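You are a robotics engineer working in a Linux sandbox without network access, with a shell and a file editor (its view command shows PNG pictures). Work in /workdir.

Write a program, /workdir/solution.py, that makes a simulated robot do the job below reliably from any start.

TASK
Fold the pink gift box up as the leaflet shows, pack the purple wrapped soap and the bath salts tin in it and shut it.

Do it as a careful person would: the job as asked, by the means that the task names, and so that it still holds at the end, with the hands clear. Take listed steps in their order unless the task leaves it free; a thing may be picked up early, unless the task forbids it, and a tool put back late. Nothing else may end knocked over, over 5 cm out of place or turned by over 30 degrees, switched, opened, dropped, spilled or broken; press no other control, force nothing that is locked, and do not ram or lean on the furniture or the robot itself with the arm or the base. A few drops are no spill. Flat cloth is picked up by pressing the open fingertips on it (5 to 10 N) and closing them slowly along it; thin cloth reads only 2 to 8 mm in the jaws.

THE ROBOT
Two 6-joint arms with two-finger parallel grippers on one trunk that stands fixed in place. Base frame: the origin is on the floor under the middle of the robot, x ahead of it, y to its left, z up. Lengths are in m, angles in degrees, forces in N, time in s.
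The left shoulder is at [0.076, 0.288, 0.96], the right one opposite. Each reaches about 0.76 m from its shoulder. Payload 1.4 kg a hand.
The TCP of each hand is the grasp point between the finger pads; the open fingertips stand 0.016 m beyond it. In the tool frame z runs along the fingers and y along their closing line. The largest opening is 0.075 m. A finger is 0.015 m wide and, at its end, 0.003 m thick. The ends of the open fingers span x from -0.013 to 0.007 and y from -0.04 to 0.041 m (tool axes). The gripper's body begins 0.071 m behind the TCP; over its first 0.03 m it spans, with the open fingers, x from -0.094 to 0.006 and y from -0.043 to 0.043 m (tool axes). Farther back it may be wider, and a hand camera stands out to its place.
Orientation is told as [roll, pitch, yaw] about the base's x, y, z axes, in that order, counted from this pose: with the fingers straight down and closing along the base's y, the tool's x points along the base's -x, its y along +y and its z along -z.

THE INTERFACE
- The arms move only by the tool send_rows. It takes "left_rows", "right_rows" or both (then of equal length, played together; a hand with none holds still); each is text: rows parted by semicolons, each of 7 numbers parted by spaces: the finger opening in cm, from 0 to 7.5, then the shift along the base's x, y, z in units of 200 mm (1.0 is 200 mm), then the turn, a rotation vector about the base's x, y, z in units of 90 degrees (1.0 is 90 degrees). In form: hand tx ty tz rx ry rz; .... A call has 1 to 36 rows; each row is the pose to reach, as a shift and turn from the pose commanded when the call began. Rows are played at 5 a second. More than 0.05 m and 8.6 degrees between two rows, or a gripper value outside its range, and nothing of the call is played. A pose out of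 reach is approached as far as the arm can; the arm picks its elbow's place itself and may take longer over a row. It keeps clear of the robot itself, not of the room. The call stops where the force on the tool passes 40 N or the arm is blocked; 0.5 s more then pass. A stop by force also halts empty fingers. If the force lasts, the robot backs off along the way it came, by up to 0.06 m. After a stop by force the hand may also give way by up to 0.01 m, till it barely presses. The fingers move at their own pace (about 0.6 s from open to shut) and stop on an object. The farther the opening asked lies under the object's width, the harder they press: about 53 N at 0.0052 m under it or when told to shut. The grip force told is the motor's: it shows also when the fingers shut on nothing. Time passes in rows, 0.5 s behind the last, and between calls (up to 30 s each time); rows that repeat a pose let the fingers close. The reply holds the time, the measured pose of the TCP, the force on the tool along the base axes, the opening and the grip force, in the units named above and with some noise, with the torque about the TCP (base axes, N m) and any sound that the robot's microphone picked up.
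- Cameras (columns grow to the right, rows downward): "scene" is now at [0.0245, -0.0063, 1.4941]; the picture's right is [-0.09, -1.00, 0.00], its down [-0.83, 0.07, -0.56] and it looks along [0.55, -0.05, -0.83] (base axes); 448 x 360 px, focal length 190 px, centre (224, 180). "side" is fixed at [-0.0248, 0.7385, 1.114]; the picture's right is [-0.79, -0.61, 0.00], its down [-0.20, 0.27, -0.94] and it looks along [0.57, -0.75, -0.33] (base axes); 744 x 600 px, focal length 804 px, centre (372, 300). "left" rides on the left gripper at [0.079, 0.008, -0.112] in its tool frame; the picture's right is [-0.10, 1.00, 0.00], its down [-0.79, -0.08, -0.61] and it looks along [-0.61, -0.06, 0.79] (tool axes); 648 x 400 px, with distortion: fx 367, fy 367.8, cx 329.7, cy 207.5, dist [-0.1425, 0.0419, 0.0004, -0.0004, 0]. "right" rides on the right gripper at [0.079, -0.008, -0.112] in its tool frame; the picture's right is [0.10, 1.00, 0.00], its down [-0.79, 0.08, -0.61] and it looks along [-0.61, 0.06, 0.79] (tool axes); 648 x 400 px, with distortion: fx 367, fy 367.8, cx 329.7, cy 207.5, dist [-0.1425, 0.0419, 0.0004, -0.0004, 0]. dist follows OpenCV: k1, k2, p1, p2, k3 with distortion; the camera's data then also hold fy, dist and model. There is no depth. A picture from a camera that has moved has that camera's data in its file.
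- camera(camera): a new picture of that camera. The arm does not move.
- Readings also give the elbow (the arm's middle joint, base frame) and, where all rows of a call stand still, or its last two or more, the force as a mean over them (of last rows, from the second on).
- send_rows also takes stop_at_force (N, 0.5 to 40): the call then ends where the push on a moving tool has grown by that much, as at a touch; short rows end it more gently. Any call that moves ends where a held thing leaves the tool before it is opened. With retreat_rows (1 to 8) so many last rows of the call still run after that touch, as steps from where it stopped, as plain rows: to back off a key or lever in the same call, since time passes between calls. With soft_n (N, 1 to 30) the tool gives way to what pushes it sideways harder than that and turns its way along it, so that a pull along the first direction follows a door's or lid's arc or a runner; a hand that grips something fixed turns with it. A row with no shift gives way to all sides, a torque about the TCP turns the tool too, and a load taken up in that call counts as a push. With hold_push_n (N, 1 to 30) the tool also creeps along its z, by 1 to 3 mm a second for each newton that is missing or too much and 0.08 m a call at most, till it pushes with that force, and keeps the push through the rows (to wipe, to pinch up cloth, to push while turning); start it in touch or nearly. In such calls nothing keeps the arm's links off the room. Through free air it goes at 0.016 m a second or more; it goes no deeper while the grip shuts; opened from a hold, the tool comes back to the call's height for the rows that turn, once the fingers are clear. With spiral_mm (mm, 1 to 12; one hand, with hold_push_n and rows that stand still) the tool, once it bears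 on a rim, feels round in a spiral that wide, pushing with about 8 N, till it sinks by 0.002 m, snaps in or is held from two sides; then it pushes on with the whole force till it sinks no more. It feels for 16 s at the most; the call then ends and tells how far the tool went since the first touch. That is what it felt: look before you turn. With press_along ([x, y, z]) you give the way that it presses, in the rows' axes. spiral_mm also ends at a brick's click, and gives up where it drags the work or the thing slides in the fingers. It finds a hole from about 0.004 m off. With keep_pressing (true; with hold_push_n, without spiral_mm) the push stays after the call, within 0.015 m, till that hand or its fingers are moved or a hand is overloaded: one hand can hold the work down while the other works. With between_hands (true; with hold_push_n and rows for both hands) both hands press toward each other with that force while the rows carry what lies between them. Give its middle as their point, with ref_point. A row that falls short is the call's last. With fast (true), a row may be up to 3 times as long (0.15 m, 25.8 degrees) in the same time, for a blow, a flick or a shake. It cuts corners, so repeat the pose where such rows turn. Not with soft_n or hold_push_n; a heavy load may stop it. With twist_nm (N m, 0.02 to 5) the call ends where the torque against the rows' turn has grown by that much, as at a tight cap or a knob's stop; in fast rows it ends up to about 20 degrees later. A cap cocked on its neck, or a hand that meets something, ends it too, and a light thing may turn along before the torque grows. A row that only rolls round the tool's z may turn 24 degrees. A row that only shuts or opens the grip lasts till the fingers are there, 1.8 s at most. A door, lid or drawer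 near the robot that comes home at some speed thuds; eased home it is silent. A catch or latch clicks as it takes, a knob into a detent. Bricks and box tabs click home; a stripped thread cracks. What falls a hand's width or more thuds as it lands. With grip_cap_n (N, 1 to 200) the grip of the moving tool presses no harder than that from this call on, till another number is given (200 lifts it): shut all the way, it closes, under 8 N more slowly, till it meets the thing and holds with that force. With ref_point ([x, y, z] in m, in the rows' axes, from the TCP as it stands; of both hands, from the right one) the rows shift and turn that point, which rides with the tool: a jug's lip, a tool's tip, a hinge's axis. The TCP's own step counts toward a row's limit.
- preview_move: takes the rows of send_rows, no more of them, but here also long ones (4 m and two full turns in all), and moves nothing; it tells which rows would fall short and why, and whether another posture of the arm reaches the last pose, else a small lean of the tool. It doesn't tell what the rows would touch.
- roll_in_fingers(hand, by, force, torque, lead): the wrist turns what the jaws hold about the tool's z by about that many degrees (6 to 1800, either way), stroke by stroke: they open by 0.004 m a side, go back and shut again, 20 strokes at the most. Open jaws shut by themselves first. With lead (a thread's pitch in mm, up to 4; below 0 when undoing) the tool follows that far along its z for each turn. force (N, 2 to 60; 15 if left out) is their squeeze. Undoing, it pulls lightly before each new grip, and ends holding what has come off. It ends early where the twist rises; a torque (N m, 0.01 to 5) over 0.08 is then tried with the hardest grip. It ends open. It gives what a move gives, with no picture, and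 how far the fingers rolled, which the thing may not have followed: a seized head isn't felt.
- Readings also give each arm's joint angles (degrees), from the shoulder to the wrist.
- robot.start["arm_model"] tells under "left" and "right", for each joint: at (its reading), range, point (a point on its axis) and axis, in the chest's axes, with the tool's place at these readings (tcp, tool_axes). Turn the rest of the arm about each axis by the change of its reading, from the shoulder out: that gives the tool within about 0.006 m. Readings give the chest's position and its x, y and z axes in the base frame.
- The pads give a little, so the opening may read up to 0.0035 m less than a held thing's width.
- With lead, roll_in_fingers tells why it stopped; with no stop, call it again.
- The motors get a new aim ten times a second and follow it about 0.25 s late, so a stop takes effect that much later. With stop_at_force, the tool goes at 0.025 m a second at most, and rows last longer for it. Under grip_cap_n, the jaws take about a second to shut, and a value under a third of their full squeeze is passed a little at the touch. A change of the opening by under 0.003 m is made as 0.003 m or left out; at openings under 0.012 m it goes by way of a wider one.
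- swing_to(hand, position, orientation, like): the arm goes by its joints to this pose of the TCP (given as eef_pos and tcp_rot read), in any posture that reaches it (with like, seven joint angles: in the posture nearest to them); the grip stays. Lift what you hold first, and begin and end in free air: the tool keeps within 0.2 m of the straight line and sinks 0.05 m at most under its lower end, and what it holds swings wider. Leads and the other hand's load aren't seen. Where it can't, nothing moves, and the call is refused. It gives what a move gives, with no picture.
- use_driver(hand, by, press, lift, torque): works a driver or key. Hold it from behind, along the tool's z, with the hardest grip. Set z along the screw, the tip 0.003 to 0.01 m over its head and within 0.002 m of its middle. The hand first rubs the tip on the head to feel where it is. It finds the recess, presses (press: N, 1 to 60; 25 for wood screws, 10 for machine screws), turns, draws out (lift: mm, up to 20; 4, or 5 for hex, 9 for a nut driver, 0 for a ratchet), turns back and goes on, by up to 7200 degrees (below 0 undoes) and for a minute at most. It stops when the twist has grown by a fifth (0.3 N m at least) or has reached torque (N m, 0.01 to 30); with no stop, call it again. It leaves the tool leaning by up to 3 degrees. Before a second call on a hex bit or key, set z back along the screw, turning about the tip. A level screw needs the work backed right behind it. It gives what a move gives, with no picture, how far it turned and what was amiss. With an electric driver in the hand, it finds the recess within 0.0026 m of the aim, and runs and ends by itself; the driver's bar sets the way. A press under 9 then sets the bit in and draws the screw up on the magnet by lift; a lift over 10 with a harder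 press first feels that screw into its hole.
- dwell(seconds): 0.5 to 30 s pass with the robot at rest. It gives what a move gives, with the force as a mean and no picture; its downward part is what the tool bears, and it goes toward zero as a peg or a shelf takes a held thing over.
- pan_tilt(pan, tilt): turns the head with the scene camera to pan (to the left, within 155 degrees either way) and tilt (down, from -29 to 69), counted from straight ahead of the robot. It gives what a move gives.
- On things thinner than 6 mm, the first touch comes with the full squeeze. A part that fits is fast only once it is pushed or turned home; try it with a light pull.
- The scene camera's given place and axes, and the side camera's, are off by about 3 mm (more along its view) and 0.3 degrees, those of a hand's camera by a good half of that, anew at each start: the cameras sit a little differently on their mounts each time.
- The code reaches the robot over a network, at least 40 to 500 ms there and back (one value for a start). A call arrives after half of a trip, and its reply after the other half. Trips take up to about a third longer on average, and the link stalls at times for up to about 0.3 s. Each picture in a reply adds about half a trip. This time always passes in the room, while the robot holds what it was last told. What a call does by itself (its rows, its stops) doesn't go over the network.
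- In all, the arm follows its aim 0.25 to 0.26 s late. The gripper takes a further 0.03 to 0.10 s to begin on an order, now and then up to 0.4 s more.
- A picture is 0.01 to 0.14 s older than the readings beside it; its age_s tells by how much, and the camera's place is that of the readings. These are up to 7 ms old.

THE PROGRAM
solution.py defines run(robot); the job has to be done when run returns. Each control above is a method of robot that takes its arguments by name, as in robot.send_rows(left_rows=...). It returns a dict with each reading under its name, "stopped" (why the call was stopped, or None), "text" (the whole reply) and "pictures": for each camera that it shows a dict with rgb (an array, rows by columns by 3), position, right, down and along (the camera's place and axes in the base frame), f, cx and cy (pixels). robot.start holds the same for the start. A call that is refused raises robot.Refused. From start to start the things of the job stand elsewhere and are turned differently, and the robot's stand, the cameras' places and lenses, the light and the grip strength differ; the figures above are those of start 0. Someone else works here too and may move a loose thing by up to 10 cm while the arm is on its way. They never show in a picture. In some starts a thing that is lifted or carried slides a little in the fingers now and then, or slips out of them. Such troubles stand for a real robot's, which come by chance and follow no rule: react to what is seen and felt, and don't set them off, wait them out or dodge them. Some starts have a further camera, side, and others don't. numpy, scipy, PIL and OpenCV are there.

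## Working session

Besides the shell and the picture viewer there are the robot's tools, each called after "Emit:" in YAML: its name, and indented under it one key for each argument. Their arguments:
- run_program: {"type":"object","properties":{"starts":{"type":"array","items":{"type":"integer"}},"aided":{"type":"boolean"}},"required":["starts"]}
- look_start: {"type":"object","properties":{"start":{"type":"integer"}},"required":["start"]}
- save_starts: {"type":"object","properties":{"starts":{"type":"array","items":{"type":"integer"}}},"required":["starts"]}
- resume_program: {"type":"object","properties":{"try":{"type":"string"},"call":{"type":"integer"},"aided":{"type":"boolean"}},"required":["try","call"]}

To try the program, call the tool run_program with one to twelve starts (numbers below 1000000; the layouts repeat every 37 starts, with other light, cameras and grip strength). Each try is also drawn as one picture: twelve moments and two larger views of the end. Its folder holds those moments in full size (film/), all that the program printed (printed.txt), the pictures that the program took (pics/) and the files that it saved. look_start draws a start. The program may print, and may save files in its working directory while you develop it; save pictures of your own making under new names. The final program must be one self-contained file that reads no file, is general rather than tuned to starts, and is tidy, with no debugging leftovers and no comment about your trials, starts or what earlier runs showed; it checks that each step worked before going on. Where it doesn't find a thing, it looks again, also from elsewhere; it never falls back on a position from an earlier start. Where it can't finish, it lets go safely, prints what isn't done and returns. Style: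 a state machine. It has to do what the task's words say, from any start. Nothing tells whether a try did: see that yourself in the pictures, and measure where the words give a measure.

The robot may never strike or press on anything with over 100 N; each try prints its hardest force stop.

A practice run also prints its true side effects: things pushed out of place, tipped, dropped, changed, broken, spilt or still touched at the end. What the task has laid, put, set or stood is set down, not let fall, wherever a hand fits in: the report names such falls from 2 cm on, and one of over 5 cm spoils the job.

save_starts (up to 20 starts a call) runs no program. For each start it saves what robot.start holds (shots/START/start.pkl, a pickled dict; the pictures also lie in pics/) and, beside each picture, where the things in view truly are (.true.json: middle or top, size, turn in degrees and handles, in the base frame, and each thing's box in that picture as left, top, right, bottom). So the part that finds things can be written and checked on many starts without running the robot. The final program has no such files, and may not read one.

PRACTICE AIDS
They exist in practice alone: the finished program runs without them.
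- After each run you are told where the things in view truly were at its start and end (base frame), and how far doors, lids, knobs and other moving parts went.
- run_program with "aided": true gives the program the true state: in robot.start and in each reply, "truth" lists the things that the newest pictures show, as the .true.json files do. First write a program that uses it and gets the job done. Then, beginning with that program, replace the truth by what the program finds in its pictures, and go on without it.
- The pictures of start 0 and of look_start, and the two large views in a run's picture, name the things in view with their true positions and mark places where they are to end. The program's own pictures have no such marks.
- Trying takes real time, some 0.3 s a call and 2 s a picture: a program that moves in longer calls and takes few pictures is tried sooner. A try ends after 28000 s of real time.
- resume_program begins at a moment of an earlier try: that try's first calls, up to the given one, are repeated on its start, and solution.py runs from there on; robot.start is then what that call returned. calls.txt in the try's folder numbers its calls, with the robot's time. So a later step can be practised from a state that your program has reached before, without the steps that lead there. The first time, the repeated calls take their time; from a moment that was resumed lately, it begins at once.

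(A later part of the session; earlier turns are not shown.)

View /workdir/runs/098_start1/film.png

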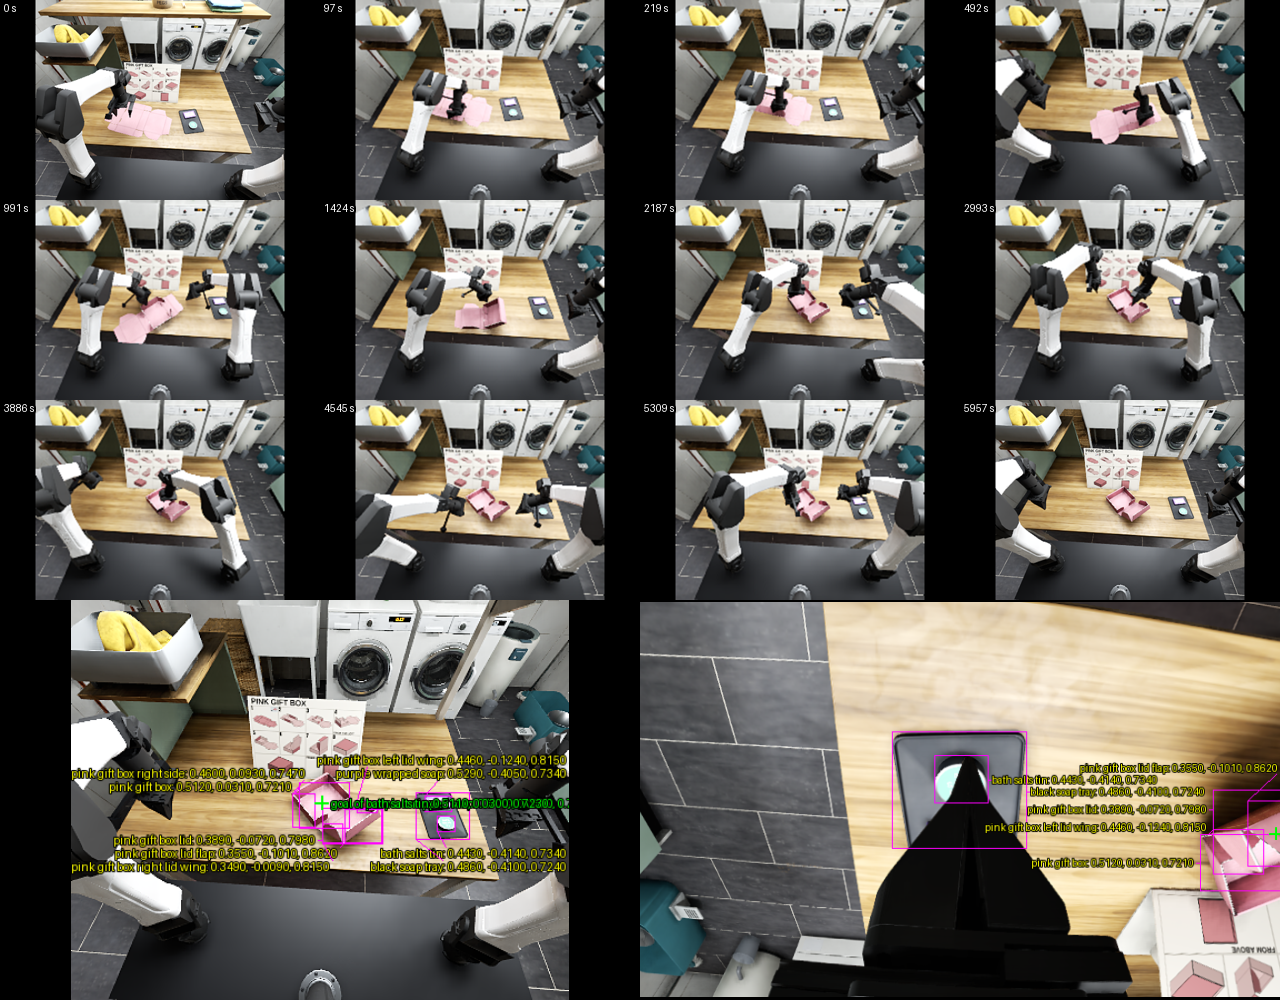

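```bash
cd /workdir; cat src/30_vision.py; ls shots | tr '\n' ' '; ls shots/1 shots/1/pics; ls runs/098_start1/pics | head -4; grep -h -o '"name": "[a-z ]*tray"' shots/*/pics/*scene.true.json | sort | uniq -c; grep -l find_tray dev/*.py
```

```text
# ---------------------------------------------------------------- fitting the card to pictures

class View:
    """A picture freed of its lens distortion, with the pose that its camera is believed to have."""

    def __init__(self, picture, pose):
        rgb, self.pose, self.f = picture['rgb'], pose, picture['f']
        centre = np.array([picture['cx'], picture['cy']]) - 0.5
        lens = np.array([[self.f, 0, centre[0]], [0, picture.get('fy', self.f), centre[1]], [0, 0, 1]])
        border = np.array([48, 24]) * ('dist' in picture)
        self.centre, self.size = centre + border, np.array(rgb.shape[1::-1]) + 2 * border
        plain = np.array([[self.f, 0, self.centre[0]], [0, self.f, self.centre[1]], [0, 0, 1]])
        maps = cv2.initUndistortRectifyMap(lens, np.array(picture.get('dist', np.zeros(5)), float), None, plain,
                                           tuple(map(int, self.size)), cv2.CV_32FC1)
        self.rgb = cv2.remap(rgb, *maps, cv2.INTER_LINEAR, borderMode=cv2.BORDER_REPLICATE)
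        self.clear = cv2.remap(np.pad(np.ones(np.subtract(rgb.shape[:2], 6), np.uint8), 3), *maps, cv2.INTER_NEAREST)
        r, g, b = self.colours(0.7)
        # Where the light burns the card out it is white, not pink.
        white, dark, purple = np.maximum(b - 205, 0), np.maximum(60 - r, 0), np.maximum(b - r - 20, 0)
        self.pink = np.clip(r + b - 2 * g + 0.8 * white - 0.5 * dark - 6 * purple, -25, 70)

    def colours(self, blur):
        return cv2.split(cv2.GaussianBlur(self.rgb.astype(np.float32), (0, 0), blur))

    def project(self, points):
        """Pixels and depths."""
        p = apply(inv(self.pose), points)
        return p[..., :2] / np.maximum(p[..., 2:], 0.01) * self.f + self.centre, p[..., 2]

    def rays(self, pixels):
        return np.c_[(pixels - self.centre) / self.f, np.ones(len(pixels))] @ self.pose[:3, :3].T

    def on_level(self, pixels, z):
        rays = self.rays(pixels)
        return self.pose[:3, 3] + rays * ((z - self.pose[2, 3]) / np.minimum(rays[:, 2:], -1e-3))

    @staticmethod
    def read(image, pixels):
        rows = np.asarray(pixels, np.float32).reshape(-1, pixels.shape[-2], 2)
        if not rows.size:
            return np.zeros(pixels.shape[:-1], image.dtype)
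        parts = [cv2.remap(image, rows[i:i + 30000], None, cv2.INTER_LINEAR) for i in range(0, len(rows), 30000)]
        return np.concatenate(parts).reshape(pixels.shape[:-1])

    def hide(self, points, margin=5):
        """Leaves out the part of the picture that a convex thing with these points covers."""
        pixels, depth = self.project(points)
        if (depth > 0.02).sum() > 2:
            hull = cv2.convexHull(np.clip(pixels[depth > 0.02], -3000, 3000).astype(np.int32))
            cv2.fillConvexPoly(self.clear, hull, 0)
            cv2.polylines(self.clear, [hull], True, 0, 2 * margin)

    def edges(self, box, every=1):
        """The rim points at which this view should see pink end, each with the way out of the pink."""
        eye, R = self.pose[:3, 3], box.stack[RIM.panel[::every], :3, :3]
        up, out = np.r_[R[:, :, 2], -R[:, :, 2]], np.tile(np.einsum('nij,nj->ni', R, RIM.out[::every]), (2, 1))
        points = np.tile(box.rim[::every], (2, 1)) + up * HALF_CARD * MM
        pixels, depth = self.project(points)
        facing = np.maximum(np.sum(up * (eye - points), 1), np.sum(out * (eye - points), 1)) > 0
        i = np.flatnonzero(facing & (depth > 0.04) & (self.read(self.clear, pixels) > 0))
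        along = self.project(points[i] + MM * np.cross(up[i], out[i]))[0] - pixels[i]
        scale = np.linalg.norm(along, axis=1) + 1e-9
        across = along[:, ::-1] * [1, -1] / scale[:, None]
        near, pink = (v.reshape(4, -1) for v in box.cast(eye, self.rays(np.vstack([pixels[i] + d * across for d in (-1, 1, -6, 6)]))))
        keep = (pink[0] != pink[1]) & (pink[2] != pink[3]) & (near[:2].max(0) * (depth[i] - 0.004) < 1) & (scale * depth[i] > 0.25 * MM * self.f)
        i, across = i[keep], (across * np.where(pink[:1].T, 1, -1))[keep]
        return SimpleNamespace(point=points[i], pixel=pixels[i], depth=depth[i], across=across,
                               panel=np.tile(RIM.panel[::every], 2)[i],
                               length=np.tile(RIM.length[::every], 2)[i] * scale[keep] * every / MM)

    def steps(self, edges, reach):
        """Offsets across the edges, and by how much the pink drops at each."""
        offsets = np.arange(-reach - 1.5, reach + 1.51, 0.5)
        line = edges.pixel[:, None] + offsets[:, None] * edges.across[:, None]
        along = edges.across[:, None, ::-1] * [1, -1]
        pink = np.mean([self.read(self.pink, line + t * along) for t in (-4, -2, 0, 2, 4)], 0)
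        seen = self.read(self.clear, line)
        drop = (pink[:, :-6] + pink[:, 1:-5] - pink[:, 5:-1] - pink[:, 6:]) / 2
        return offsets[3:-3], drop * seen[:, :-6] * seen[:, 6:]

    def odds(self):
        """From -1 where there is no card to 1 where there is."""
        return np.clip((cv2.GaussianBlur(self.pink, (0, 0), 1.2) - 17) / 12, -1, 1) * self.clear

    def agreement(self, box, every=2):
        """Pixels of the card's edges that the picture bears out, less those that it does not, plus pink covered."""
        edges = self.edges(box, every)
        offsets, drop = self.steps(edges, 2.5)
        found = (np.minimum(drop / 28, 1) * (1 - (offsets / 4) ** 2)).max(1, initial=0)
        grid = np.mgrid[4:self.size[0]:8, 4:self.size[1]:8].reshape(2, -1).T
        grid = grid[self.clear[grid[:, 1], grid[:, 0]] > 0]
        pink = box.cast(self.pose[:3, 3], self.rays(grid))[1]
        return edges.length @ (found - 0.4) + 2.5 * self.odds[grid[pink, 1], grid[pink, 0]].sum()


def search(views, images, points, weights, place, reach, swing, step=0.012, turn_step=8.0):
    """The place near a given one at which the weighted points gather the most of the images."""
    x, y, yaw = *place[:2, 3], heading(place)
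    for _ in range(3):
        xs, ys, yaws = (c + np.arange(-np.ceil(r / s), np.ceil(r / s) + 1) * s for c, r, s in (
            (x, np.ravel(reach)[0], step), (y, np.ravel(reach)[-1], step), (yaw, swing, turn_step)))
        spots = np.array([(a, b, 0) for a in xs for b in ys])[:, None]
        scores = np.array([sum(view.read(image, view.project(apply(lying(0, 0, a, place[2, 3]), points) + spots)[0])
                               for view, image in zip(views, images)) @ weights for a in yaws])
        i, j = np.unravel_index(scores.argmax(), scores.shape)
        x, y, yaw = *spots[j, 0, :2], yaws[i]
        reach, swing, step, turn_step = step, min(swing, turn_step), step / 3, turn_step / 3
    return lying(x, y, yaw, place[2, 3]), scores.max() / np.abs(weights).sum()


def relocate(views, box, reach, swing, steps=(0.01, 6), skip=()):
    """Finds the box, folded as it is, after it has moved."""
    keep = ~np.isin(RIM.panel, [PANELS.index(name) for name in skip])
    inward = np.einsum('nij,nj->ni', box.stack[RIM.panel, :3, :3], RIM.out) * 0.004
    points = apply(inv(box.place), (box.rim - inward)[keep])[::4]
    images = [np.minimum(view.odds, 2 * view.odds) for view in views]
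    return box.at(search(views, images, points, np.ones(len(points)), box.place, reach, swing, *steps)[0])


OWN = 3 + len(PANELS)


def sensitivity(view, box, e):
    """How far each edge point moves across its edge (pixels) with the box's place, its hinges and the view's pose."""
    H = np.array([box.hinge(name) for name in PANELS])
    slope = np.c_[e.across * view.f, -np.sum(e.across * (e.pixel - view.centre), 1)] / e.depth[:, None] @ view.pose[:3, :3].T
    moments = np.cross(e.point[:, None] - H[:, :3, 3], slope[:, None])
    return np.c_[slope[:, :2], np.cross(e.point - box.place[:3, 3], slope)[:, 2],
                 -np.einsum('nki,ki->nk', moments, H[:, :3, 1]) * CARRIES[e.panel],
                 -slope, -np.cross(e.point - view.pose[:3, 3], slope)]


def spreads(slide, hinges, wobble, views=1):
    return np.r_[slide, slide, slide / 0.15, np.radians([hinges[name] for name in PANELS]),
                 np.tile(np.repeat([wobble[0], np.radians(wobble[1])], 3), views)]


def foreseen(view, box, wobble):
    """The information that a view would give on the box's place and hinges, and its number of edge points."""
    J = sensitivity(view, box, view.edges(box, 2))
    N = J.T @ J + np.diag(spreads(np.inf, dict.fromkeys(PANELS, np.inf), wobble) ** -2.0)
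    return N[:OWN, :OWN] - N[:OWN, OWN:] @ np.linalg.solve(N[OWN:, OWN:], N[OWN:, :OWN]), 2 * len(J)


def refine(views, box, slide, hinges, wobble, reaches=(14, 8, 5, 3)):
    """Fits the box's place, its hinges and the views' poses to the edges in the views.

    slide (m), hinges (degrees per panel) and wobble (m and degrees) say how far these may be off. The result
    holds the box, corrected copies of the views, how many edge points were found and which panels were not.
    """
    views, spread = [copy.copy(view) for view in views], spreads(slide, hinges, wobble, len(views))
    prior, total = np.diag(spread ** -2.0), np.zeros(len(spread))
    for reach in reaches:
        rows, drops, panels = [], [], []
        for v, view in enumerate(views):
            e = view.edges(box)
            offsets, drop = view.steps(e, reach)
            J = np.zeros((len(drop), len(spread)))
            J[:, np.r_[:OWN, OWN + 6 * v:OWN + 6 * v + 6]] = sensitivity(view, box, e)
            rows.append(J), drops.append(drop), panels.append(e.panel)
        J, drop, panels, step = np.vstack(rows), np.vstack(drops), np.concatenate(panels), np.zeros(len(spread))
        peak = np.pad((drop[:, 1:-1] >= drop[:, :-2]) & (drop[:, 1:-1] > drop[:, 2:]), ((0, 0), (1, 1)))
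        strength, each = peak * np.clip(drop / 25 - 0.25, 0, 1), np.arange(len(drop))
        for window in np.geomspace(reach, max(0.8, reach / 4), 6):
            match = strength / (1 + ((offsets - (J @ step)[:, None]) / window) ** 2) ** 2
            j = np.clip(match.argmax(1), 1, len(offsets) - 2)
            a, b, c = (drop[each, j + d] for d in (-1, 0, 1))
            target = offsets[j] + 0.5 * np.clip(0.5 * (a - c) / np.minimum(a - 2 * b + c, -1e-6), -1, 1)
            weighted = J.T * match[each, j] / (1.5 * window) ** 2
            normal = weighted @ J + prior
            step = np.linalg.solve(normal, weighted @ target - prior @ total)
        total += step
        box = Box(lying(*box.place[:2, 3] + step[:2], heading(box.place) + np.degrees(step[2])),
                  {name: box.angle[name] + d for name, d in zip(PANELS, np.degrees(step[3:OWN]))})
        for view, d in zip(views, step[OWN:].reshape(-1, 6)):
            view.pose = shift(d[:3]) @ about(view.pose[:3, 3], d[3:]) @ view.pose
    found, covariance = (strength[each, j] > 0.2) & (np.abs(target - J @ step) < 1.5), np.linalg.inv(normal)
    hits, tries = np.bincount(panels, found, len(PANELS)), np.bincount(panels, minlength=len(PANELS))
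    return SimpleNamespace(box=box, views=views, count=found.sum(), expected=len(found), covariance=covariance,
                           share=found.sum() / max(len(found), 1), score=sum(view.agreement(box) for view in views),
                           doubt=dict(zip(PANELS, np.degrees(np.sqrt(np.diag(covariance)[3:OWN])))),
                           missed=[name for name, hit, n in zip(PANELS, hits, tries) if hit < 0.45 * n - 3])


def scan(views, box, name, low, high):
    """The box with one hinge at the angle that agrees best with the views."""
    trials = [box.bent({name: angle}) for angle in np.arange(low, high + 1, 3.0)]
    return max(trials, key=lambda trial: sum(view.agreement(trial) for view in views))


0 1 10 11 12 13 14 15 16 17 18 19 2 20 21 22 23 24 25 26 27 28 29 3 30 31 32 33 34 35 36 4 5 6 7 8 9 shots/1:
pics
start.pkl

shots/1/pics:
000_left.json
000_left.png
000_left.true.json
000_right.json
000_right.png
000_right.true.json
000_scene.json
000_scene.png
000_scene.true.json
000_side.json
000_side.png
000_side.true.json
000_left.json
000_left.png
000_right.json
000_right.png
     13 "name": "black soap tray"
dev/v2.py
```

```bash
cd /workdir; cat src/70_skills.py
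```

```text
# ---------------------------------------------------------------- holding and moving the box
# A skill gives plans: the ways of its worker and its holder, then those of later steps that should suit the same place.
# An option o has a flip (which finger is the inner one), a tilt along its crease and a place y (mm) on it.

FLIPS = (1, -1)
TILTS = (-30, -15, 0, 15, 30)


def astride(H, o, plane, point, at=TIP):
    """The tool in a plane that stands on the crease H, with its point at on point (mm outward + 1j mm upward)."""
    F, tilt = bend(plane)[:3, :3], way(o.tilt)
    z, y = -(tilt.real * F[:, 0] + tilt.imag * F[:, 1]), o.flip * F[:, 2]
    R = H[:3, :3] @ np.array([np.cross(y, z), y, z]).T
    return frame(R, apply(H, np.array([point.real, o.y, point.imag]) * MM) - R @ at)


def inner_tip(o, opening):
    return TIP + EY * o.flip * opening / 2


def tip_at(R, point):
    return frame(R, point - R @ TIP)


@functools.cache
def postures():
    return [(lean, turn(np.radians(lean) * np.array([d.real, d.imag, 0])) @ turn(EZ * roll) @ DOWN)
            for lean in (0, 14, 28, 40, 52) for d in way(np.arange(16 if lean else 1) * 22.5) for roll in np.arange(12) * np.pi / 6]


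def fingertip_options():
    """Orientations, in the box's frame, for pushing with the shut fingertips."""
    return [SimpleNamespace(R=R, cost=lean / 300) for lean, R in postures()]


def side_options(sides, places, tilts=(-40, -20, 0, 20, 40)):
    """Grips on side walls. Places and tilts count toward the lid."""
    options = choices(side=sides, flip=FLIPS, tilt=tilts, y=places)
    for o in options:
        o.cost, rearward = abs(o.tilt) / 200, CREASES[o.side][1, 1]
        o.tilt, o.y = o.tilt * rearward, o.y * rearward
    return options


def on_side(box, o):
    return astride(box.hinge(o.side), o, box.angle[o.side], 30 * way(box.angle[o.side]))


def side_ways(options, boxes):
    """Ways to grip a side and keep it while the box passes through these states."""
    def trace(o):
        poses = [on_side(box, o) for box in boxes]
        o.support = apply(poses[0], TIP)
        return [backed(poses[0], 0.045), *poses]

    return Ways(options, trace, [boxes[0], *boxes], 0.026, touch=SIDES)


def take_hold(bench, o, pose_on, opening=0.028):
    bench.approach(o.arm, backed(pose_on(bench.box, o), 0.045), opening)
    o.arm.go(pose_on(bench.box, o), step=0.012, hold=1)
    o.arm.settle(1, 0.0015)
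    o.arm.go(Key(opening=0.0), hold=3)


def let_go(arm, opening=0.022, distance=0.05):
    arm.go(Key(opening=opening, push=NONE), hold=2, grip_cap_n=200)
    arm.go(backed(arm.aim(), distance), step=0.015)


def servo(rig, goals, trims, rounds=3, within=0.003):
    """Moves arms to their keys, and trims their pushes till their fingertips are there."""
    for _ in range(rounds):
        rig.move({arm: [key._replace(push=key.push + trims[arm])] for arm, key in goals.items()}, step=0.004)
        if max(np.linalg.norm(arm.miss()) for arm in goals) < within:
            break
        for arm in goals:
            trims[arm] = np.clip(trims[arm] + arm.miss() * [120, 120, 300], -4, 4)


class Carry:
    """Slides the box over the table, by a side wall or, while it is flat, under the open fingertips."""

    @staticmethod
    def pressing(box, o):
        R = box.place[:3, :3] @ turn(EZ * np.radians(o.roll)) @ turn(EY * np.radians(o.lean)) @ DOWN
        return tip_at(R, box.point(0, 0, 1.5))

    def grips(self, box):
        sides = [name for name in SIDES if box.angle[name] > 60]
        if sides:
            return side_ways(side_options(sides, (0,), np.arange(-40, 41, 20) - box.angle['base'] / 2), [box])

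        def trace(o):
            o.side, o.cost, o.support = None, abs(o.lean) / 150, box.point(0, 0, 0)
            return [self.pressing(box, o)]

        return Ways(choices(roll=range(0, 360, 30), lean=(-40, -20, 0, 20, 40)), trace, [box], 0.075, touch=('base',))

    def do(self, bench, o):
        arm = o.arm
        if o.side:
            take_hold(bench, o, on_side)
            pose = arm.aim()
            arm.go(*(raised(move @ pose, 0.003) for move in o.moves), o.moves[-1] @ pose, step=0.015, turn_step=3.5, carrying=True)
            let_go(arm)
        else:
            bench.approach(arm, raised(self.pressing(bench.box, o), 0.06), 0.075)
            pose = self.pressing(bench.box, o)
            arm.go(raised(pose, 0.01), step=0.015)
            arm.go(pose, Key(push=-9 * EZ), step=0.004)
            drags = np.diff([apply(move @ pose, TIP) for move in o.moves], axis=0)
            arm.go(*(Key(move @ pose, push=-9 * EZ + 3 * drag / (np.linalg.norm(drag) + 0.003))
                     for move, drag in zip(o.moves[1:], drags)), step=0.012, turn_step=2.5, hold=1)
            bench.box = bench.box.at(shift(-arm.miss() * [1, 1, 0]) @ bench.box.place)
            arm.go(Key(arm.pose(), push=-4 * EZ), Key(push=NONE), raised(arm.pose(), 0.07), step=0.015)
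        bench.box = bench.box.at(o.moves[-1] @ bench.box.place)


# ---------------------------------------------------------------- folding

class Stroke:
    """Pins the card with one fingertip and folds a flap with the other.

    A low flap is pinched by its edge, and rises as the hand leans. It springs back by more than half, but after a stroke
    or two it is steep enough to slide on the pad, and the closing finger sweeps it over.
    """
    # Length of the flap, places along it, and how far it must go over in order to rest where it should.
    FLAPS = {'side': (51.2, (-36, -12, 12, 36), 145), 'wing': (43.4, (-12, 0, 12), 166), 'flap': (42.4, (-24, 0, 24), 108)}
    # The hand's outward lean (its dip) when the outer fingertip grazes the table, and when it is beyond the table's edge.
    GRAZE, BEYOND = 2.8, 8
    PATIENCE = 14

    def __init__(self, name):
        self.name, self.label = name, f'fold the {name}'
        self.length, self.places, self.top = self.FLAPS[name.split()[-1]]

    def edge(self, angle, behind):
        """The flap's edge as seen from a pin that is so far behind the crease (mm outward + 1j mm upward)."""
        return (self.length - 1.5j) * way(angle) + behind - 1.5j

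    def behind(self, angle, opening):
        return opening - self.edge(angle, 0).real

    @staticmethod
    def rest(angle):
        """Where a flap comes to rest that was folded so far."""
        return 0.62 * (angle - 10)

    def lift(self, start, dip, most, behind):
        """Steps of the flap's angle, the hand's lean and its opening (mm), while the edge sticks to the pad."""
        angles = np.linspace(start, start + 75, 151)
        edges = self.edge(angles, behind)
        leans = np.degrees(np.angle(edges) - np.arcsin(np.clip((edges[0] * way(dip)).imag / np.abs(edges), -1, 1)))
        return np.c_[angles, leans, (edges * way(-leans)).real][leans <= most][::-10][::-1]

    def sweep(self, start, most, behind):
        """The same while the edge slides up the pad, till at last the fingertip bears on the flap's back."""
        steps = []
        for angle in np.linspace(start, self.top, int(max(self.top - start, 0) / 5) + 2):
            lean = np.clip(angle - 80, 0, most)
            opening = (self.edge(angle, behind) * way(-lean)).real
            if angle > 90 + lean:
                opening = (behind * way(angle).imag + 1.5 + 1.5 * way(angle).real) / way(angle - lean).imag
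            if steps and (opening < 7 or angle > 90 + lean and abs(opening * way(lean) - behind) < 13):
                break
            steps.append((angle, lean, opening))
        return np.array(steps)

    def pin(self, box):
        return -23 * EZ - 4 * box.hinge(self.name)[:3, 0]

    def key(self, box, o, lean, opening, height=0, wider=0):
        pose = astride(box.hinge(self.name), o, 90 + lean, -o.behind - 0.3 * wider + 1.5j, inner_tip(o, (opening + wider) * MM))
        return Key(backed(pose, height * MM), (opening + wider) * MM)

    def opened(self, box, o, height=0):
        """The open hand astride the flap."""
        opening = self.edge(box.angle[self.name], o.behind).real
        return self.key(box, o, -o.dip, opening, height, min(74.5 - opening, 18))

    def hovering(self, box, o):
        return self.opened(box, o, 32 + self.edge(box.angle[self.name], 0).imag)

    def plans(self, bench):
        box, mosts = bench.box, (20, 28, 36, 44)
        start, H = box.angle[self.name], box.hinge(self.name)
        behind, dips = min(52, self.behind(start, 64)), (0,) if start > 20 else (self.GRAZE, self.BEYOND)
        paths = {(dip, most): self.sweep(start, most, behind) if start > 25 else self.lift(start, dip, most, behind)
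                 for dip in dips for most in mosts}

        def trace(o):
            o.behind, path = behind, paths[o.dip, o.most]
            gain = self.rest(path[-1, 0]) - start
            o.cost = abs(o.tilt) / 150 + abs(o.y) / 500 + o.most / 1000 + 0.5 * (o.dip == self.GRAZE and start < 12)
            o.cost += (self.top - path[-1, 0]) / 60 if start > 25 else np.interp(gain, (2, 5, 9, 17), (3, 0.6, 0.3, 0))
            pin, near, far = (apply(H, np.array([(x - behind, o.y + y, 0) for y in (-7, 7)]) * MM) for x in (0, 60, 76))
            o.support = [pin.mean(0), far.mean(0)] if o.dip == self.GRAZE else pin
            if o.dip == self.BEYOND:
                o.void = near
            return [self.hovering(box, o).pose, *(self.key(box, o, *path[i, 1:]).pose for i in (0, len(path) // 2, -1))]

        return [[Ways(choices(flip=FLIPS, tilt=TILTS, y=self.places, dip=dips, most=mosts), trace, [box] * 4, 0.065,
                      skip=family(self.name) | {parent(self.name)}, press=self.pin(box))]]

    def felt(self, box, o):
        """The hand's lean, and how far its pin is behind the crease (mm), as the arm's readings have them."""
        pose = inv(box.hinge(self.name)) @ o.arm.pose()
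        return np.degrees(np.arctan2(pose[0, 2], -pose[2, 2])), -apply(pose, inner_tip(o, o.arm.width()))[0] / MM

    def pin_down(self, box, o, aim):
        """Sets the pin on the card. A grazing fingertip is trimmed till it is on the table, yet light enough to slide."""
        arm, lean = o.arm, -o.dip
        arm.go(self.opened(box, o, 8)._replace(push=NONE), step=0.015, hold=1)
        arm.settle(1, 0.002)
        arm.contact = inner_tip(o, arm.opening)
        arm.go(self.opened(box, o), Key(push=self.pin(box)), step=0.004)
        o.behind += np.clip(self.felt(box, o)[1] - o.behind, -6, 7)
        NOTE('down', self, o, box)
        for _ in range(4 if o.dip == self.GRAZE else 0):
            error = aim - self.felt(box, o)[0]
            if abs(error) > 0.6:
                lean += np.clip(error, -0.9, 0.9)
                arm.go(self.key(box, o, lean, arm.opening / MM))
        return lean

    def squeeze(self, box, o, steps, **options):
        """Moves through steps of lean and opening while the pad bears on the edge with a force that the pin can hold."""
        o.arm.contact = inner_tip(o, steps[0][1] * MM)
        keys = [self.key(box, o, lean, opening)._replace(opening=(opening - 7) * MM) for lean, opening in steps]
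        o.arm.go(*keys, step=0.02, turn_step=8, grip_cap_n=10, **options)

    def do(self, bench, o):
        arm = o.arm
        bench.approach(arm, *self.hovering(bench.box, o)[:2])
        box, start = bench.box, bench.box.angle[self.name]
        lean = self.pin_down(box, o, bench.random.uniform(-1.9, -1.3))
        bench.expect({self.name: start}, high=50)
        if start < 42:
            self.squeeze(box, o, [(lean, self.edge(start if o.dip else 52, o.behind).real)], hold=4 if o.dip else 7)
            NOTE('seize', self, o, box)
        if start >= 42 or not o.dip and arm.width() / MM < self.edge(48, o.behind).real:
            path = self.sweep(max(start, 65), o.most, o.behind)
            arm.contact = inner_tip(o, path[:, 2].mean() * MM)
            arm.go(*(self.key(box, o, *step) for step in path[:, 1:]), step=0.02, turn_step=8, hold=2, grip_cap_n=200)
        else:
            o.behind = np.clip(self.behind(start, arm.width() / MM), o.behind - 5, o.behind + 5)
            path = self.lift(start, o.dip, o.most, o.behind)
            self.squeeze(box, o, path[1:, 1:], hold=1)
        top, lean, opening = path[-1]
        NOTE(f'top {top:.0f}', self, o, box)
        bench.expect({self.name: max(start, self.rest(top))}, high=20)
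        bench.rig.wait(15 if top > self.top - 15 else 4)
        back = np.linspace((lean, opening), (min(lean, 12), min(self.edge(start, o.behind).real + 15, 74)), 7)[1:]
        arm.go(*(self.key(box, o, *step) for step in back), Key(push=NONE), self.key(box, o, *back[-1], 70))


class Ear:
    """One hand holds the opposite side while the other turns an ear in."""
    PATIENCE = 6

    def __init__(self, name, top):
        self.name, self.top, self.label = name, top, f'fold the {name}'

    def on_ear(self, box, o, angle=None):
        angle = box.angle[self.name] if angle is None else angle
        return astride(box.hinge(self.name), o, angle, 44 * way(angle))

    def plans(self, bench):
        box, up = bench.box, np.sign(bench.box.hinge(self.name)[2, 1])
        angles = np.linspace(box.angle[self.name], self.top, 6)

        def trace(o):
            poses = [self.on_ear(box, o, angle) for angle in angles]
            # The finger that ends between the ear and the side needs room there, and more if its broad half is toward the crease.
            broad = poses[0][:3, 0] @ (box.hinge(self.name) @ bend(angles[0]))[:3, 0] > 0
            from_crease = 44 + 26 / np.tan(np.radians(o.tilt * up)) - (15 if broad else 6.5)
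            o.cost = abs(o.tilt * up - 85) / 100 + float(shortfall((from_crease * way(self.top).imag - 9) / 3))
            return [backed(poses[0], 0.045), *poses]

        worker = Ways(choices(flip=FLIPS, tilt=up * np.array([55, 65, 75, 85, 95, 105, 115]), y=[3 * up]), trace, [box] * 7, 0.02,
                      skip=(self.name, parent(self.name)))
        return [[worker, side_ways(side_options([opposite(parent(self.name))], (-25, 0, 20)), [box])]]

    def do(self, bench, o, holder):
        take_hold(bench, holder, on_side)
        take_hold(bench, o, self.on_ear, 0.024)
        box, rest = bench.box, 0.56 * self.top
        bench.expect({self.name: rest}, high=20)
        o.arm.go(*(self.on_ear(box, o, angle) for angle in np.linspace(box.angle[self.name], self.top, 30)[1:]), hold=1)
        bench.rig.wait(15)
        o.arm.go(*(self.on_ear(box, o, angle) for angle in np.linspace(self.top, rest, 12)[1:]))
        let_go(o.arm, 0.02)
        let_go(holder.arm)


def tuck_in(arm, pose_at):
    """Squeezes the rolled front wall, which brings its tabs over their slots, and drags them in with the sliding pads."""
    for height in (24, 12, 24, 8, 22):
        arm.go(Key(pose_at(height), 0.018, NONE), step=0.004, hold=1, grip_cap_n=200)
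        arm.go(Key(opening=0.0), hold=5)
        if arm.width() < 0.012:
            before = arm.pose()[2, 3]
            arm.go(Key(push=-20 * EZ), hold=1)
            for force in (16, 10, 6):
                arm.go(Key(), hold=3, grip_cap_n=force)
            arm.go(Key(arm.pose(), push=NONE))
            if arm.pose()[2, 3] < before - 0.006:
                return


class RollFront:
    """Raises the front wall and rolls it over the ears, in one sweep of a fingertip.

    A step is the inner fingertip's place (mm), the hand's plane, its opening (mm) and its push, all round the front crease.
    """
    label, PATIENCE = 'roll the front wall in', 7
    ROLLED = dict(zip(FRONT, (90, 76, 103)))
    SPRUNG = [dict(zip(FRONT, (wall, curl, curl))) for wall in (25, 47, 68) for curl in (5, 28, 52, 85)]
    NARROWING = (-25 + 24j, 90, 25, 0), (-19 + 24j, 90, 18, 0)

    @staticmethod
    def curled(box):
        return box.angle['wall top'] + box.angle['inner wall'] > 70

    @staticmethod
    def over(curl):
        reach, opening = (np.interp(curl, (0, 45, 105, 120, 150), values) for values in ((36, 36, 36, 37, 44), (0, 55, 55, 52, 37)))
        return 51.1j + 6.7 * way(90 + curl / 2) + (reach - 3j) * way(90 + curl), 90, opening, 5j * way(90 + curl)

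    @staticmethod
    def cupping(wall, off=0, back=0):
        """The outer fingertip is behind a curled wall, and the inner one on the curl."""
        plane = max(45, wall - 12)
        outer = (np.interp(wall - plane, (3, 12), (44, 37)) - (3 + off) * 1j) * way(wall) + back * way(plane)
        return outer + (48 + off) * way(plane + 90), plane, 45 + off, 2.5j * way(wall) * (not off)

    def steps(self, box):
        """The steps that get behind the wall, those that raise it most of the way, and those that bring its top over."""
        wall = box.angle['front wall']
        if self.curled(box):
            return ([self.cupping(wall, 6, back) for back in (50, 20, 0)], [self.cupping(a) for a in np.linspace(wall, 78, 5)],
                    [self.cupping(a) for a in (84, 91)])
        # Creases that have been bent before give way more, so the wall needs a push of its own.
        more = 2.5 * (box.angle['wall top'] + box.angle['inner wall'] > 15)
        up = [((90 - 3j) * way(a), 55 + 35 * max(0, a - 30) / 60, 0, (2.2 + more) * 1j * way(a)) for a in range(15, 91, 15)]
        return ([(point, 55, 0, 0) for point in (150 + 60j, 135 + 40j, 115 + 14j, 88 + 8j)], up[:5],
                up[5:] + [(*step, push - more) for *step, push in map(self.over, range(15, 91, 15))])

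    @staticmethod
    def key(H, o, point, plane, opening, push):
        pose = astride(H, o, plane, point, inner_tip(o, (opening + 3) * MM))
        return Key(pose, opening * MM, H[:3, :3] @ [np.real(push), 0, np.imag(push)])

    def plans(self, bench):
        box, (under, up, over) = bench.box, self.steps(bench.box)
        sweep = [under[0], under[-1], up[2], over[0], self.over(60), self.over(105), (-10 + 10j, 90, 7, 0)]

        def trace(o):
            o.cost = abs(o.tilt) / 60 + abs(o.y) / 150
            return [self.key(box.hinge('front wall'), o, *step).pose for step in sweep]

        worker = Ways(choices(flip=FLIPS, tilt=TILTS, y=(-30, -15, 0, 15, 30)), trace, [box] * len(sweep), 0.045,
                      skip=(*FRONT, *FRONT_EARS, 'base'))
        holds = side_options(SIDES, (0, 10, 20))
        for o in holds:
            o.cost += max(72 - box.angle[opposite(o.side)], 0) / 8 * (box.angle[opposite(o.side)] < box.angle[o.side])
        rolling = [box.bent({**dict.fromkeys(SIDES + FRONT_EARS, 89), **dict(zip(FRONT, (90, curl, 8)))}) for curl in (0, 15, 30, 55, 90)]
        return [[worker, side_ways(holds, [box, box.bent({'base': 10}), *rolling])]]

    def do(self, bench, o, holder):
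        """The held side leans out, so that the rising wall gets under its ear, and is then stood up for the roll."""
        def place():
            moved = other.pose() @ inv(other.aim()) @ offset @ box.place
            return lying(*moved[:2, 3], heading(moved))

        def keys(*steps):
            return [self.key(box.at(place()).hinge('front wall'), o, *step) for step in steps]

        arm, other, curled = o.arm, holder.arm, self.curled(bench.box)
        take_hold(bench, holder, on_side)
        bench.box = bench.box.bent({holder.side: 85 if curled else 73})
        other.go(Key(on_side(bench.box, holder), push=-2 * EZ), step=0.005)
        bench.approach(arm, *self.key(bench.box.hinge('front wall'), o, *self.steps(bench.box)[0][0])[:2])
        box, level, offset = bench.box, other.aim(), other.aim() @ inv(other.pose())
        under, up, over = self.steps(box)
        bench.expect({**self.ROLLED, **dict.fromkeys(FRONT_EARS + SIDES, 88)},
                     *({**dict.fromkeys(FRONT_EARS + SIDES, 77), **front} for front in self.SPRUNG),
                     {name: box.angle[name] for name in FRONT + FRONT_EARS + SIDES}, low=-10, high=10)
        under = keys(*under[1:])
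        if box.angle['front wall'] < 20:
            other.go(box.bent({'base': 10}).frames['base'] @ inv(box.frames['base']) @ level, turn_step=3, hold=1)
        arm.go(*under, step=0.012)
        other.go(level, Key(push=-10 * EZ), turn_step=3)
        arm.go(*keys(*up), step=0.008)
        other.go(on_side(box.bent({holder.side: 89}), holder) @ inv(on_side(box, holder)) @ level, turn_step=3)
        arm.go(*keys(*over), step=0.008, hold=1)
        if arm.miss() @ box.place[:3, 1] > 0.012 + 0.013 * curled:
            raise Setback('the front wall is stuck')
        for curl in (105, 120, 135, 150):
            for push in (-5j, -1.5 - 5j, -2.5 - 8j, -2.5 - 8j, -3.5 - 11j, -3.5 - 11j, -4.5 - 14j, -5.5 - 17j):
                arm.go(*keys((*self.over(curl)[:3], push if curl < 130 else 1j * push.imag)), step=0.008, hold=1)
                if arm.miss()[2] > -0.005:
                    break
                arm.go(*keys((*self.over(curl - 25)[:3], -1.5 - 2j)), step=0.008)
            if arm.miss()[2] < -0.009:
                raise Setback('the front wall does not get over the ears')
        arm.go(*keys(*self.NARROWING), step=0.004, hold=1)
        bench.box = bench.box.at(place())
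        tuck_in(arm, lambda height: LockFront.pose(bench.box, o, -3.4 + height * 1j))
        let_go(arm, 0.03, 0.085)
        let_go(other)


class LockFront:
    """Presses on the rolled wall till its tabs are home. While they have not clicked, it is squeezed first."""
    label, PATIENCE = 'click the front wall home', 7

    @staticmethod
    def pose(box, o, point):
        return astride(box.hinge('front wall'), o, 90, point)

    def plans(self, bench):
        def trace(o):
            o.cost, o.support = abs(o.tilt) / 50, bench.box.point(0, -67, 0)
            return [self.pose(bench.box, o, -4 + height * 1j) for height in (90, 55, 12)]

        return [[Ways(choices(flip=FLIPS, tilt=TILTS, y=[0]), trace, [bench.box] * 3, 0.03, skip=FRONT + FRONT_EARS)]]

    def do(self, bench, o):
        def pose(point):
            return self.pose(bench.box, o, point)

        arm, across = o.arm, bench.box.place[:3, 1]
        bench.approach(arm, pose(-4 + 90j), 0.036)
        bench.expect(dict.fromkeys(FRONT, 90), RollFront.ROLLED, *RollFront.SPRUNG, low=-20, high=20)
        if bench.rig.clicks < 2:
            arm.go(pose(-4 + 60j), pose(-3.4 + 24j), step=0.012, hold=1)
            arm.settle()
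            tuck_in(arm, lambda height: pose(-3.4 + height * 1j))
            bench.box = bench.box.at(shift((apply(arm.pose(), TIP) - bench.box.point(0, -68.1, 0)) @ across * across) @ bench.box.place)
            arm.go(Key(opening=0.024), hold=2, grip_cap_n=200)
        arm.go(pose(-4 + 74j), step=0.015, hold=1)
        arm.go(Key(opening=0.0), hold=3)
        arm.go(pose(-5 + 57j), step=0.005, hold=1)
        arm.settle()
        arm.go(pose(-5 + 53j), step=0.003)
        for force in (10, 20):
            arm.go(Key(push=-force * EZ), hold=2)
        arm.go(Key(push=NONE), pose(-5 + 100j))
        bench.pressed += 1


class RaiseBack:
    """Folds the back wall up by pinning the lid and tipping the rest over onto it. The lid stays flat for its own folds."""
    label, PATIENCE = 'fold the back wall up', 7

    @staticmethod
    def tipped(box, angle):
        return box.bent({'base': angle, 'back wall': 0, 'lid': 0})

    def pushing(self, box, o, angle, off=0):
        R = box.place[:3, :3] @ turn(-EX * np.radians(0.4 * angle)) @ o.R
        return tip_at(R, self.tipped(box, angle).behind('front wall', 0, -107.5, off))

    @staticmethod
    def pinning(box, o, height=0):
        return tip_at(box.place[:3, :3] @ o.R, box.point(0, 200, 1.5 + height, 'lid'))

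    def plans(self, bench):
        box = bench.box
        angles = np.linspace(box.angle['base'] + box.angle['back wall'], 90, 5)

        def pin(o):
            o.support = box.point(0, 200, 0)
            return [self.pinning(box, o, 60), self.pinning(self.tipped(box, 90), o)]

        worker = Ways(fingertip_options(), lambda o: [self.pushing(box, o, angles[0], 25), *(self.pushing(box, o, a) for a in angles)],
                      [self.tipped(box, a) for a in (angles[0], *angles)], 0.0, touch=FRONT)
        return [[worker, Ways(fingertip_options()[::2], pin, [box, self.tipped(box, 90)], 0.0, touch=('lid',))]]

    def do(self, bench, o, holder):
        arm, other = o.arm, holder.arm
        bench.approach(other, self.pinning(bench.box, holder, 60), 0.0)
        box = bench.box
        start = box.angle['base'] + box.angle['back wall']
        states = [box.bent({'back wall': box.angle['back wall'] * t, 'lid': box.angle['lid'] * t}) for t in (1, 0.7, 0.4, 0)]
        other.go(self.pinning(box, holder, 8), step=0.02)
        other.go(*(self.pinning(state, holder) for state in states), Key(push=-15 * EZ), step=0.005)
        bench.box = self.tipped(box, start)
        bench.approach(arm, self.pushing(box, o, start, 25), 0.0)
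        box = bench.box
        bench.fixed['back wall'] = 0
        bench.expect({'base': 50, 'lid': 1}, {'base': 0, 'back wall': 40, 'lid': 3}, low=-20, high=20)

        def key(angle):
            return Key(self.pushing(box, o, angle), push=self.tipped(box, angle).frames['base'][:3, 1] * (1 + 5 * angle / 90))

        arm.go(*(key(angle) for angle in np.linspace(start, 90, 10)), step=0.01)
        servo(bench.rig, {arm: key(91)}, {arm: NONE}, 5)
        bench.rig.wait(25)
        arm.go(*(Key(self.pushing(box, o, angle), push=NONE) for angle in (80, 65, 50, 40)), self.pushing(box, o, 40, 30), step=0.01)
        other.go(Key(push=NONE), self.pinning(box, holder, 60), step=0.02)


class SetDown:
    """Stands the tipped box on its base again."""
    label, PATIENCE = 'stand the box on its base', 5

    @staticmethod
    def states(box, count):
        return [box.bent({'base': box.angle['base'] * (1 - t), 'back wall': box.angle['base'] * t}) for t in np.linspace(0, 1, count)]

    def plans(self, bench):
        return [[side_ways(side_options(SIDES, (-20, 0), (-45, -35, -25, -15)), self.states(bench.box, 3))]]

    def do(self, bench, o):
        take_hold(bench, o, on_side)
        states = self.states(bench.box, 8)
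        bench.fixed['base'], bench.box = 0, states[-1]
        bench.expect({name: bench.box.angle[name] for name in ('back wall', 'lid')}, states[0].angle, low=-20, high=10)
        o.arm.go(*(on_side(state, o) for state in states[1:]), turn_step=3, hold=1)
        let_go(o.arm)
```

```bash
cd /workdir; cat dev/v2.py | head -50; cat dev/st.py; sed -n 1,60p dev/dry2.py; grep -h -o '"name": "[a-z ]*"' shots/*/pics/*.true.json | grep -v "pink gift" | sort | uniq -c; for r in runs/09[6-8]_*; do grep -m1 SURVEY $r/out.txt | grep -o "'leaflet.*'roof" | tr '\n' ' '; echo $r; done
```

```text
exec(open('/workdir/dev/lib.py').read())
ims = []; out = {}
for k in range(37):
    st = pickle.load(open(f'/workdir/shots/{k}/start.pkl', 'rb')); p = st['pictures']['scene']
    T = {t['name']: t for f in glob.glob(f'/workdir/shots/{k}/pics/*.true.json') for t in json.load(open(f))['things']}
    v = View(p, frame(square([p['right'], p['down'], p['along']]), p['position']))
    for h in HANDS:
        ch = Chain(st['arm_model'][h], np.array([0, 0, 0.96])); tool = ch.tool
        for part in hand_parts(0.075): v.hide(apply(tool, part), 3)
        ball = np.r_[np.eye(3), -np.eye(3)] * 0.045
        for a, b in zip(ch.point[1:5], ch.point[2:6]): v.hide(np.r_[a + ball, b + ball], 2)
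    t0 = time.time(); table, s1 = find_table([v]); leaf, s2 = find_leaflet([v], table)
    sh = apply(leaf, [(x * LEAFLET.back, y * LEAFLET.width / 2, x * LEAFLET.height) for x in (0, 1) for y in (-1, 1)]); raw = v.clear.copy(); v.hide(sh, 1)
    tray, s3 = find_tray([v], table @ shift((0.18, -0.1, 0)), (0.18, 0.45)); blank, s4 = find_blank([v], table); t = T['pink gift box']
    f = lambda M: f'{M[0, 3]:.3f} {M[1, 3]:6.3f} {heading(M):4.0f}'
    print(k, f'table {f(table)} {s1:.2f} | leaf {leaf[0,3]-table[0,3]:.3f} {f(leaf)} {s2:.2f} | tray {f(tray)} {s3:.2f} | blank err', fm((blank[:2, 3] - t['centre'][:2]) * 1000), round(wrapped(heading(blank) - t['yaw'])), f'{s4:.2f} {time.time() - t0:.1f}s')
    v.clear = raw
    ims.append(overlay(v, None, 1, np.r_[apply(table, patch((0,), np.linspace(-.5, .5, 30))), sh, apply(tray, outline(TRAY, 0, 3)), Box(blank).rim[::12]])[60:330])
    out[k] = dict(table=table, leaflet=leaf, tray=tray, truth=T)
pickle.dump(out, open('/workdir/dev/layouts.pkl', 'wb'))
sheet(ims[:16], 4, 1792)
"""helpers: load a saved state with the current sources"""
import glob, sys, os
text = '\n\n'.join(open(f).read() for f in sorted(glob.glob('/workdir/src/[1-9]*.py')))
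exec(compile(text, 'all', 'exec'))
np.set_printoptions(precision=2, suppress=True, linewidth=200)
def P(*a): _print(*a)
def state(run, call):
    DEV.robot = SimpleNamespace(start={})
    job, calls, truth = Loader(io.BytesIO(zlib.decompress(open(f'/workdir/runs/{run}/state_{call:04d}.bin', 'rb').read()))).load()
    DEV.job, DEV.truth = job, truth
    return job, job.bench
CONFIG['save'] = 0
"""Dry run: perfect robot, perfect eyes. dry2.py layouts..."""
import sys, os, glob, pickle, json
text = '\n\n'.join(open(f).read().strip('\n') + '\n' for f in sorted(glob.glob('/workdir/src/[1-9]*.py'))).replace('#CONFIG#', "CONFIG = dict(pics=0, save=0, moves=0)")
os.makedirs('/tmp/dry', exist_ok=True); open('/tmp/dry/sol%d.py' % os.getpid(), 'w').write(text)
exec(compile(text, '/tmp/dry/sol%d.py' % os.getpid(), 'exec'))
LAY = pickle.load(open('/workdir/dev/layouts.pkl', 'rb'))
class Fake:
    class Refused(Exception): pass
    def __init__(s, start):
        s.start = dict(start); s.st = {k: v for k, v in start.items() if k not in ('pictures',)}; s.pics = start['pictures']
        s.T = {h: frame(from_rpy(start[h + '_tcp_rot']), start[h + '_eef_pos']) for h in HANDS}; s.rows = 0; s.held = 0
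    def put(s, h, T):
        s.T[h] = T; s.st[h + '_eef_pos'] = T[:3, 3].tolist(); s.st[h + '_tcp_rot'] = to_rpy(T[:3, :3]).tolist()
    def reply(s, t=0): s.st['time'] += t + 0.8; return {**s.st, 'stopped': None, 'text': 'heard: click' if isinstance(DEV.job and DEV.job.skill, LockFront) and t == 0.6000000000000001 * 0 + s.mark else ''}
    mark = -1
    def send_rows(s, left_rows=None, right_rows=None, **k):
        for h, rows in (('left', left_rows), ('right', right_rows)):
            if not rows: continue
            A = s.T[h]; n = len(rows.split(';')); assert n <= 36
            for r in rows.split(';'):
                v = np.array(r.split(), float); T = frame(turn(v[4:] * np.pi / 2) @ A[:3, :3], A[:3, 3] + v[1:4] * 0.2); d = gap(T, s.T[h])
                assert np.linalg.norm(d[:3]) <= 0.05 and np.degrees(np.linalg.norm(d[3:])) <= 8.6 and 0 <= v[0] <= 7.5, ('row', h, d, v)
                s.put(h, T); s.st[h + '_grip_width'] = v[0] / 100; s.rows += 1
                if k.get('grip_cap_n') in (15, 40) and isinstance(DEV.job.skill, Pack): s.held = DEV.job.skill.gift.size[1]
                if k.get('grip_cap_n') == 200: s.held = 0
                if k.get('grip_cap_n') == 10 and isinstance(DEV.job.skill, Stroke) and DEV.job.bench.box.angle[DEV.job.skill.name] < 25: v[0] += 0.7 + (DEV.job.bench.box.angle[DEV.job.skill.name] > 20) * 1.4
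                s.st[h + '_grip_width'] = max(s.held, v[0] / 100)
        return s.reply(n * 0.2)
    def swing_to(s, hand, position, orientation, **k): s.put(hand, frame(from_rpy(orientation), position)); return s.reply(2)
    def dwell(s, seconds): return s.reply(seconds)
    def pan_tilt(s, **k): return s.reply()
def survey(b, pan):
    t = L['truth']['pink gift box']; g = [L['truth'].get(x.name) for x in b.gifts]
    tray = L['tray'] if K not in (1, 21) else lying(*(np.array(g[0]['centre'][:2]) + g[1]['centre'][:2]) / 2, g[0]['yaw'] + 90, TABLE)
    b.planner, b.box = Planner(b.rig, L['table'], L['leaflet'] if K != 26 else L['table'] @ shift((0.38, 0, 0)), tray), b.box.at(lying(*t['centre'][:2], t['yaw']))
def look(b):
    if isinstance(DEV.job.skill, LockFront): b.rig.clicks = 2
    if 'noisy' in sys.argv and DEV.calls > 3:
        p, old = b.box.place, getattr(DEV, 'old', b.box.place); flat = max(b.box.angle[s] for s in SIDES) < 60
        xy = p[:2, 3] + (old[:2, 3] - p[:2, 3]) * RNG.uniform(0, 0.4) * flat + RNG.normal(0, 0.003, 2)
        b.box = b.box.at(lying(*xy, heading(p) + RNG.normal(0, 1.5)))
        b.box = b.box.bent({n: b.box.angle[n] + RNG.normal(-2, 3) for n in b.unsure if n not in FRONT and b.box.angle[n] > 5 and not isinstance(DEV.job.skill, Shut)})
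    DEV.old = b.box.place
    b.adopt(b.box); b.unsure, b.guesses = {}, []; P('SEEN', est_box(b.box))
    plans = [v for a in b.arms.values() if a.calibrated for v in b.viewpoints(a, b.box.rim.mean(0), count=10)]
    if not plans: P('NO VIEW')
    else: b.take(min(plans, key=lambda v: v.distance))
def calibrate(b, arm): arm.calibrated = arm.chain
def gfind(g, views, near, reach):
    if g.place is not None: return g.place
    if g.name in TRUE: return TRUE[g.name]
    t = L['truth'][g.name]; return lying(*t['centre'][:2], t['yaw'], TABLE + 0.003 + g.size[2])
_find = Bench.find
def find(b, g):
    if g.place is not None: TRUE[g.name] = g.place
    if isinstance(DEV.job.skill, Pull) and b.hunted: TRUE[g.name] = shift(-unit(g.place[:3, 3] * [1, 1, 0]) * 0.05) @ g.place
    _find(b, g)
def picture(arm): return Bench.view_from(arm, arm.goal)
Bench.survey, Bench.look, Bench.calibrate, Bench.glance, Gift.find, Arm.picture, Bench.find = survey, look, calibrate, lambda b, a: None, gfind, picture, find
NOTE = lambda *a: None
    148 "name": "bath salts tin"
     52 "name": "black soap tray"
    148 "name": "purple wrapped soap"
runs/096_start13
runs/096_start15
runs/096_start21
runs/096_start22
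runs/096_start26
runs/096_start28
runs/096_start3
runs/096_start8
'leaflet': '808,57,757', 'tray': '515,-255,733', 'roof runs/097_start0
'leaflet': '783,106,757', 'tray': '464,-201,733', 'roof runs/097_start12
'leaflet': '808,65,757', 'tray': '515,-255,733', 'roof runs/097_start15
'leaflet': '735,125,757', 'tray': '419,-210,733', 'roof runs/097_start17
'leaflet': '933,147,757', 'tray': '602,-168,733', 'roof runs/097_start20
'leaflet': '820,189,757', 'tray': '507,-104,733', 'roof runs/097_start34
'leaflet': '849,-28,757', 'tray': '527,-322,733', 'roof runs/097_start5
'leaflet': '878,111,757', 'tray': '538,-205,733', 'roof runs/097_start7
'leaflet': '756,104,757', 'tray': '500,335,733', 'roof runs/098_start1
'leaflet': '808,65,757', 'tray': '515,-254,733', 'roof runs/098_start15
'leaflet': '933,147,757', 'tray': '602,-168,733', 'roof runs/098_start20
'leaflet': '711,166,757', 'tray': '415,-156,733', 'roof runs/098_start24
'leaflet': '894,109,757', 'tray': '548,-215,733', 'roof runs/098_start33
'leaflet': '820,189,757', 'tray': '509,-104,733', 'roof runs/098_start34
'leaflet': '849,-28,757', 'tray': '525,-323,733', 'roof runs/098_start5
'leaflet': '878,110,757', 'tray': '538,-205,733', 'roof runs/098_start7
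```

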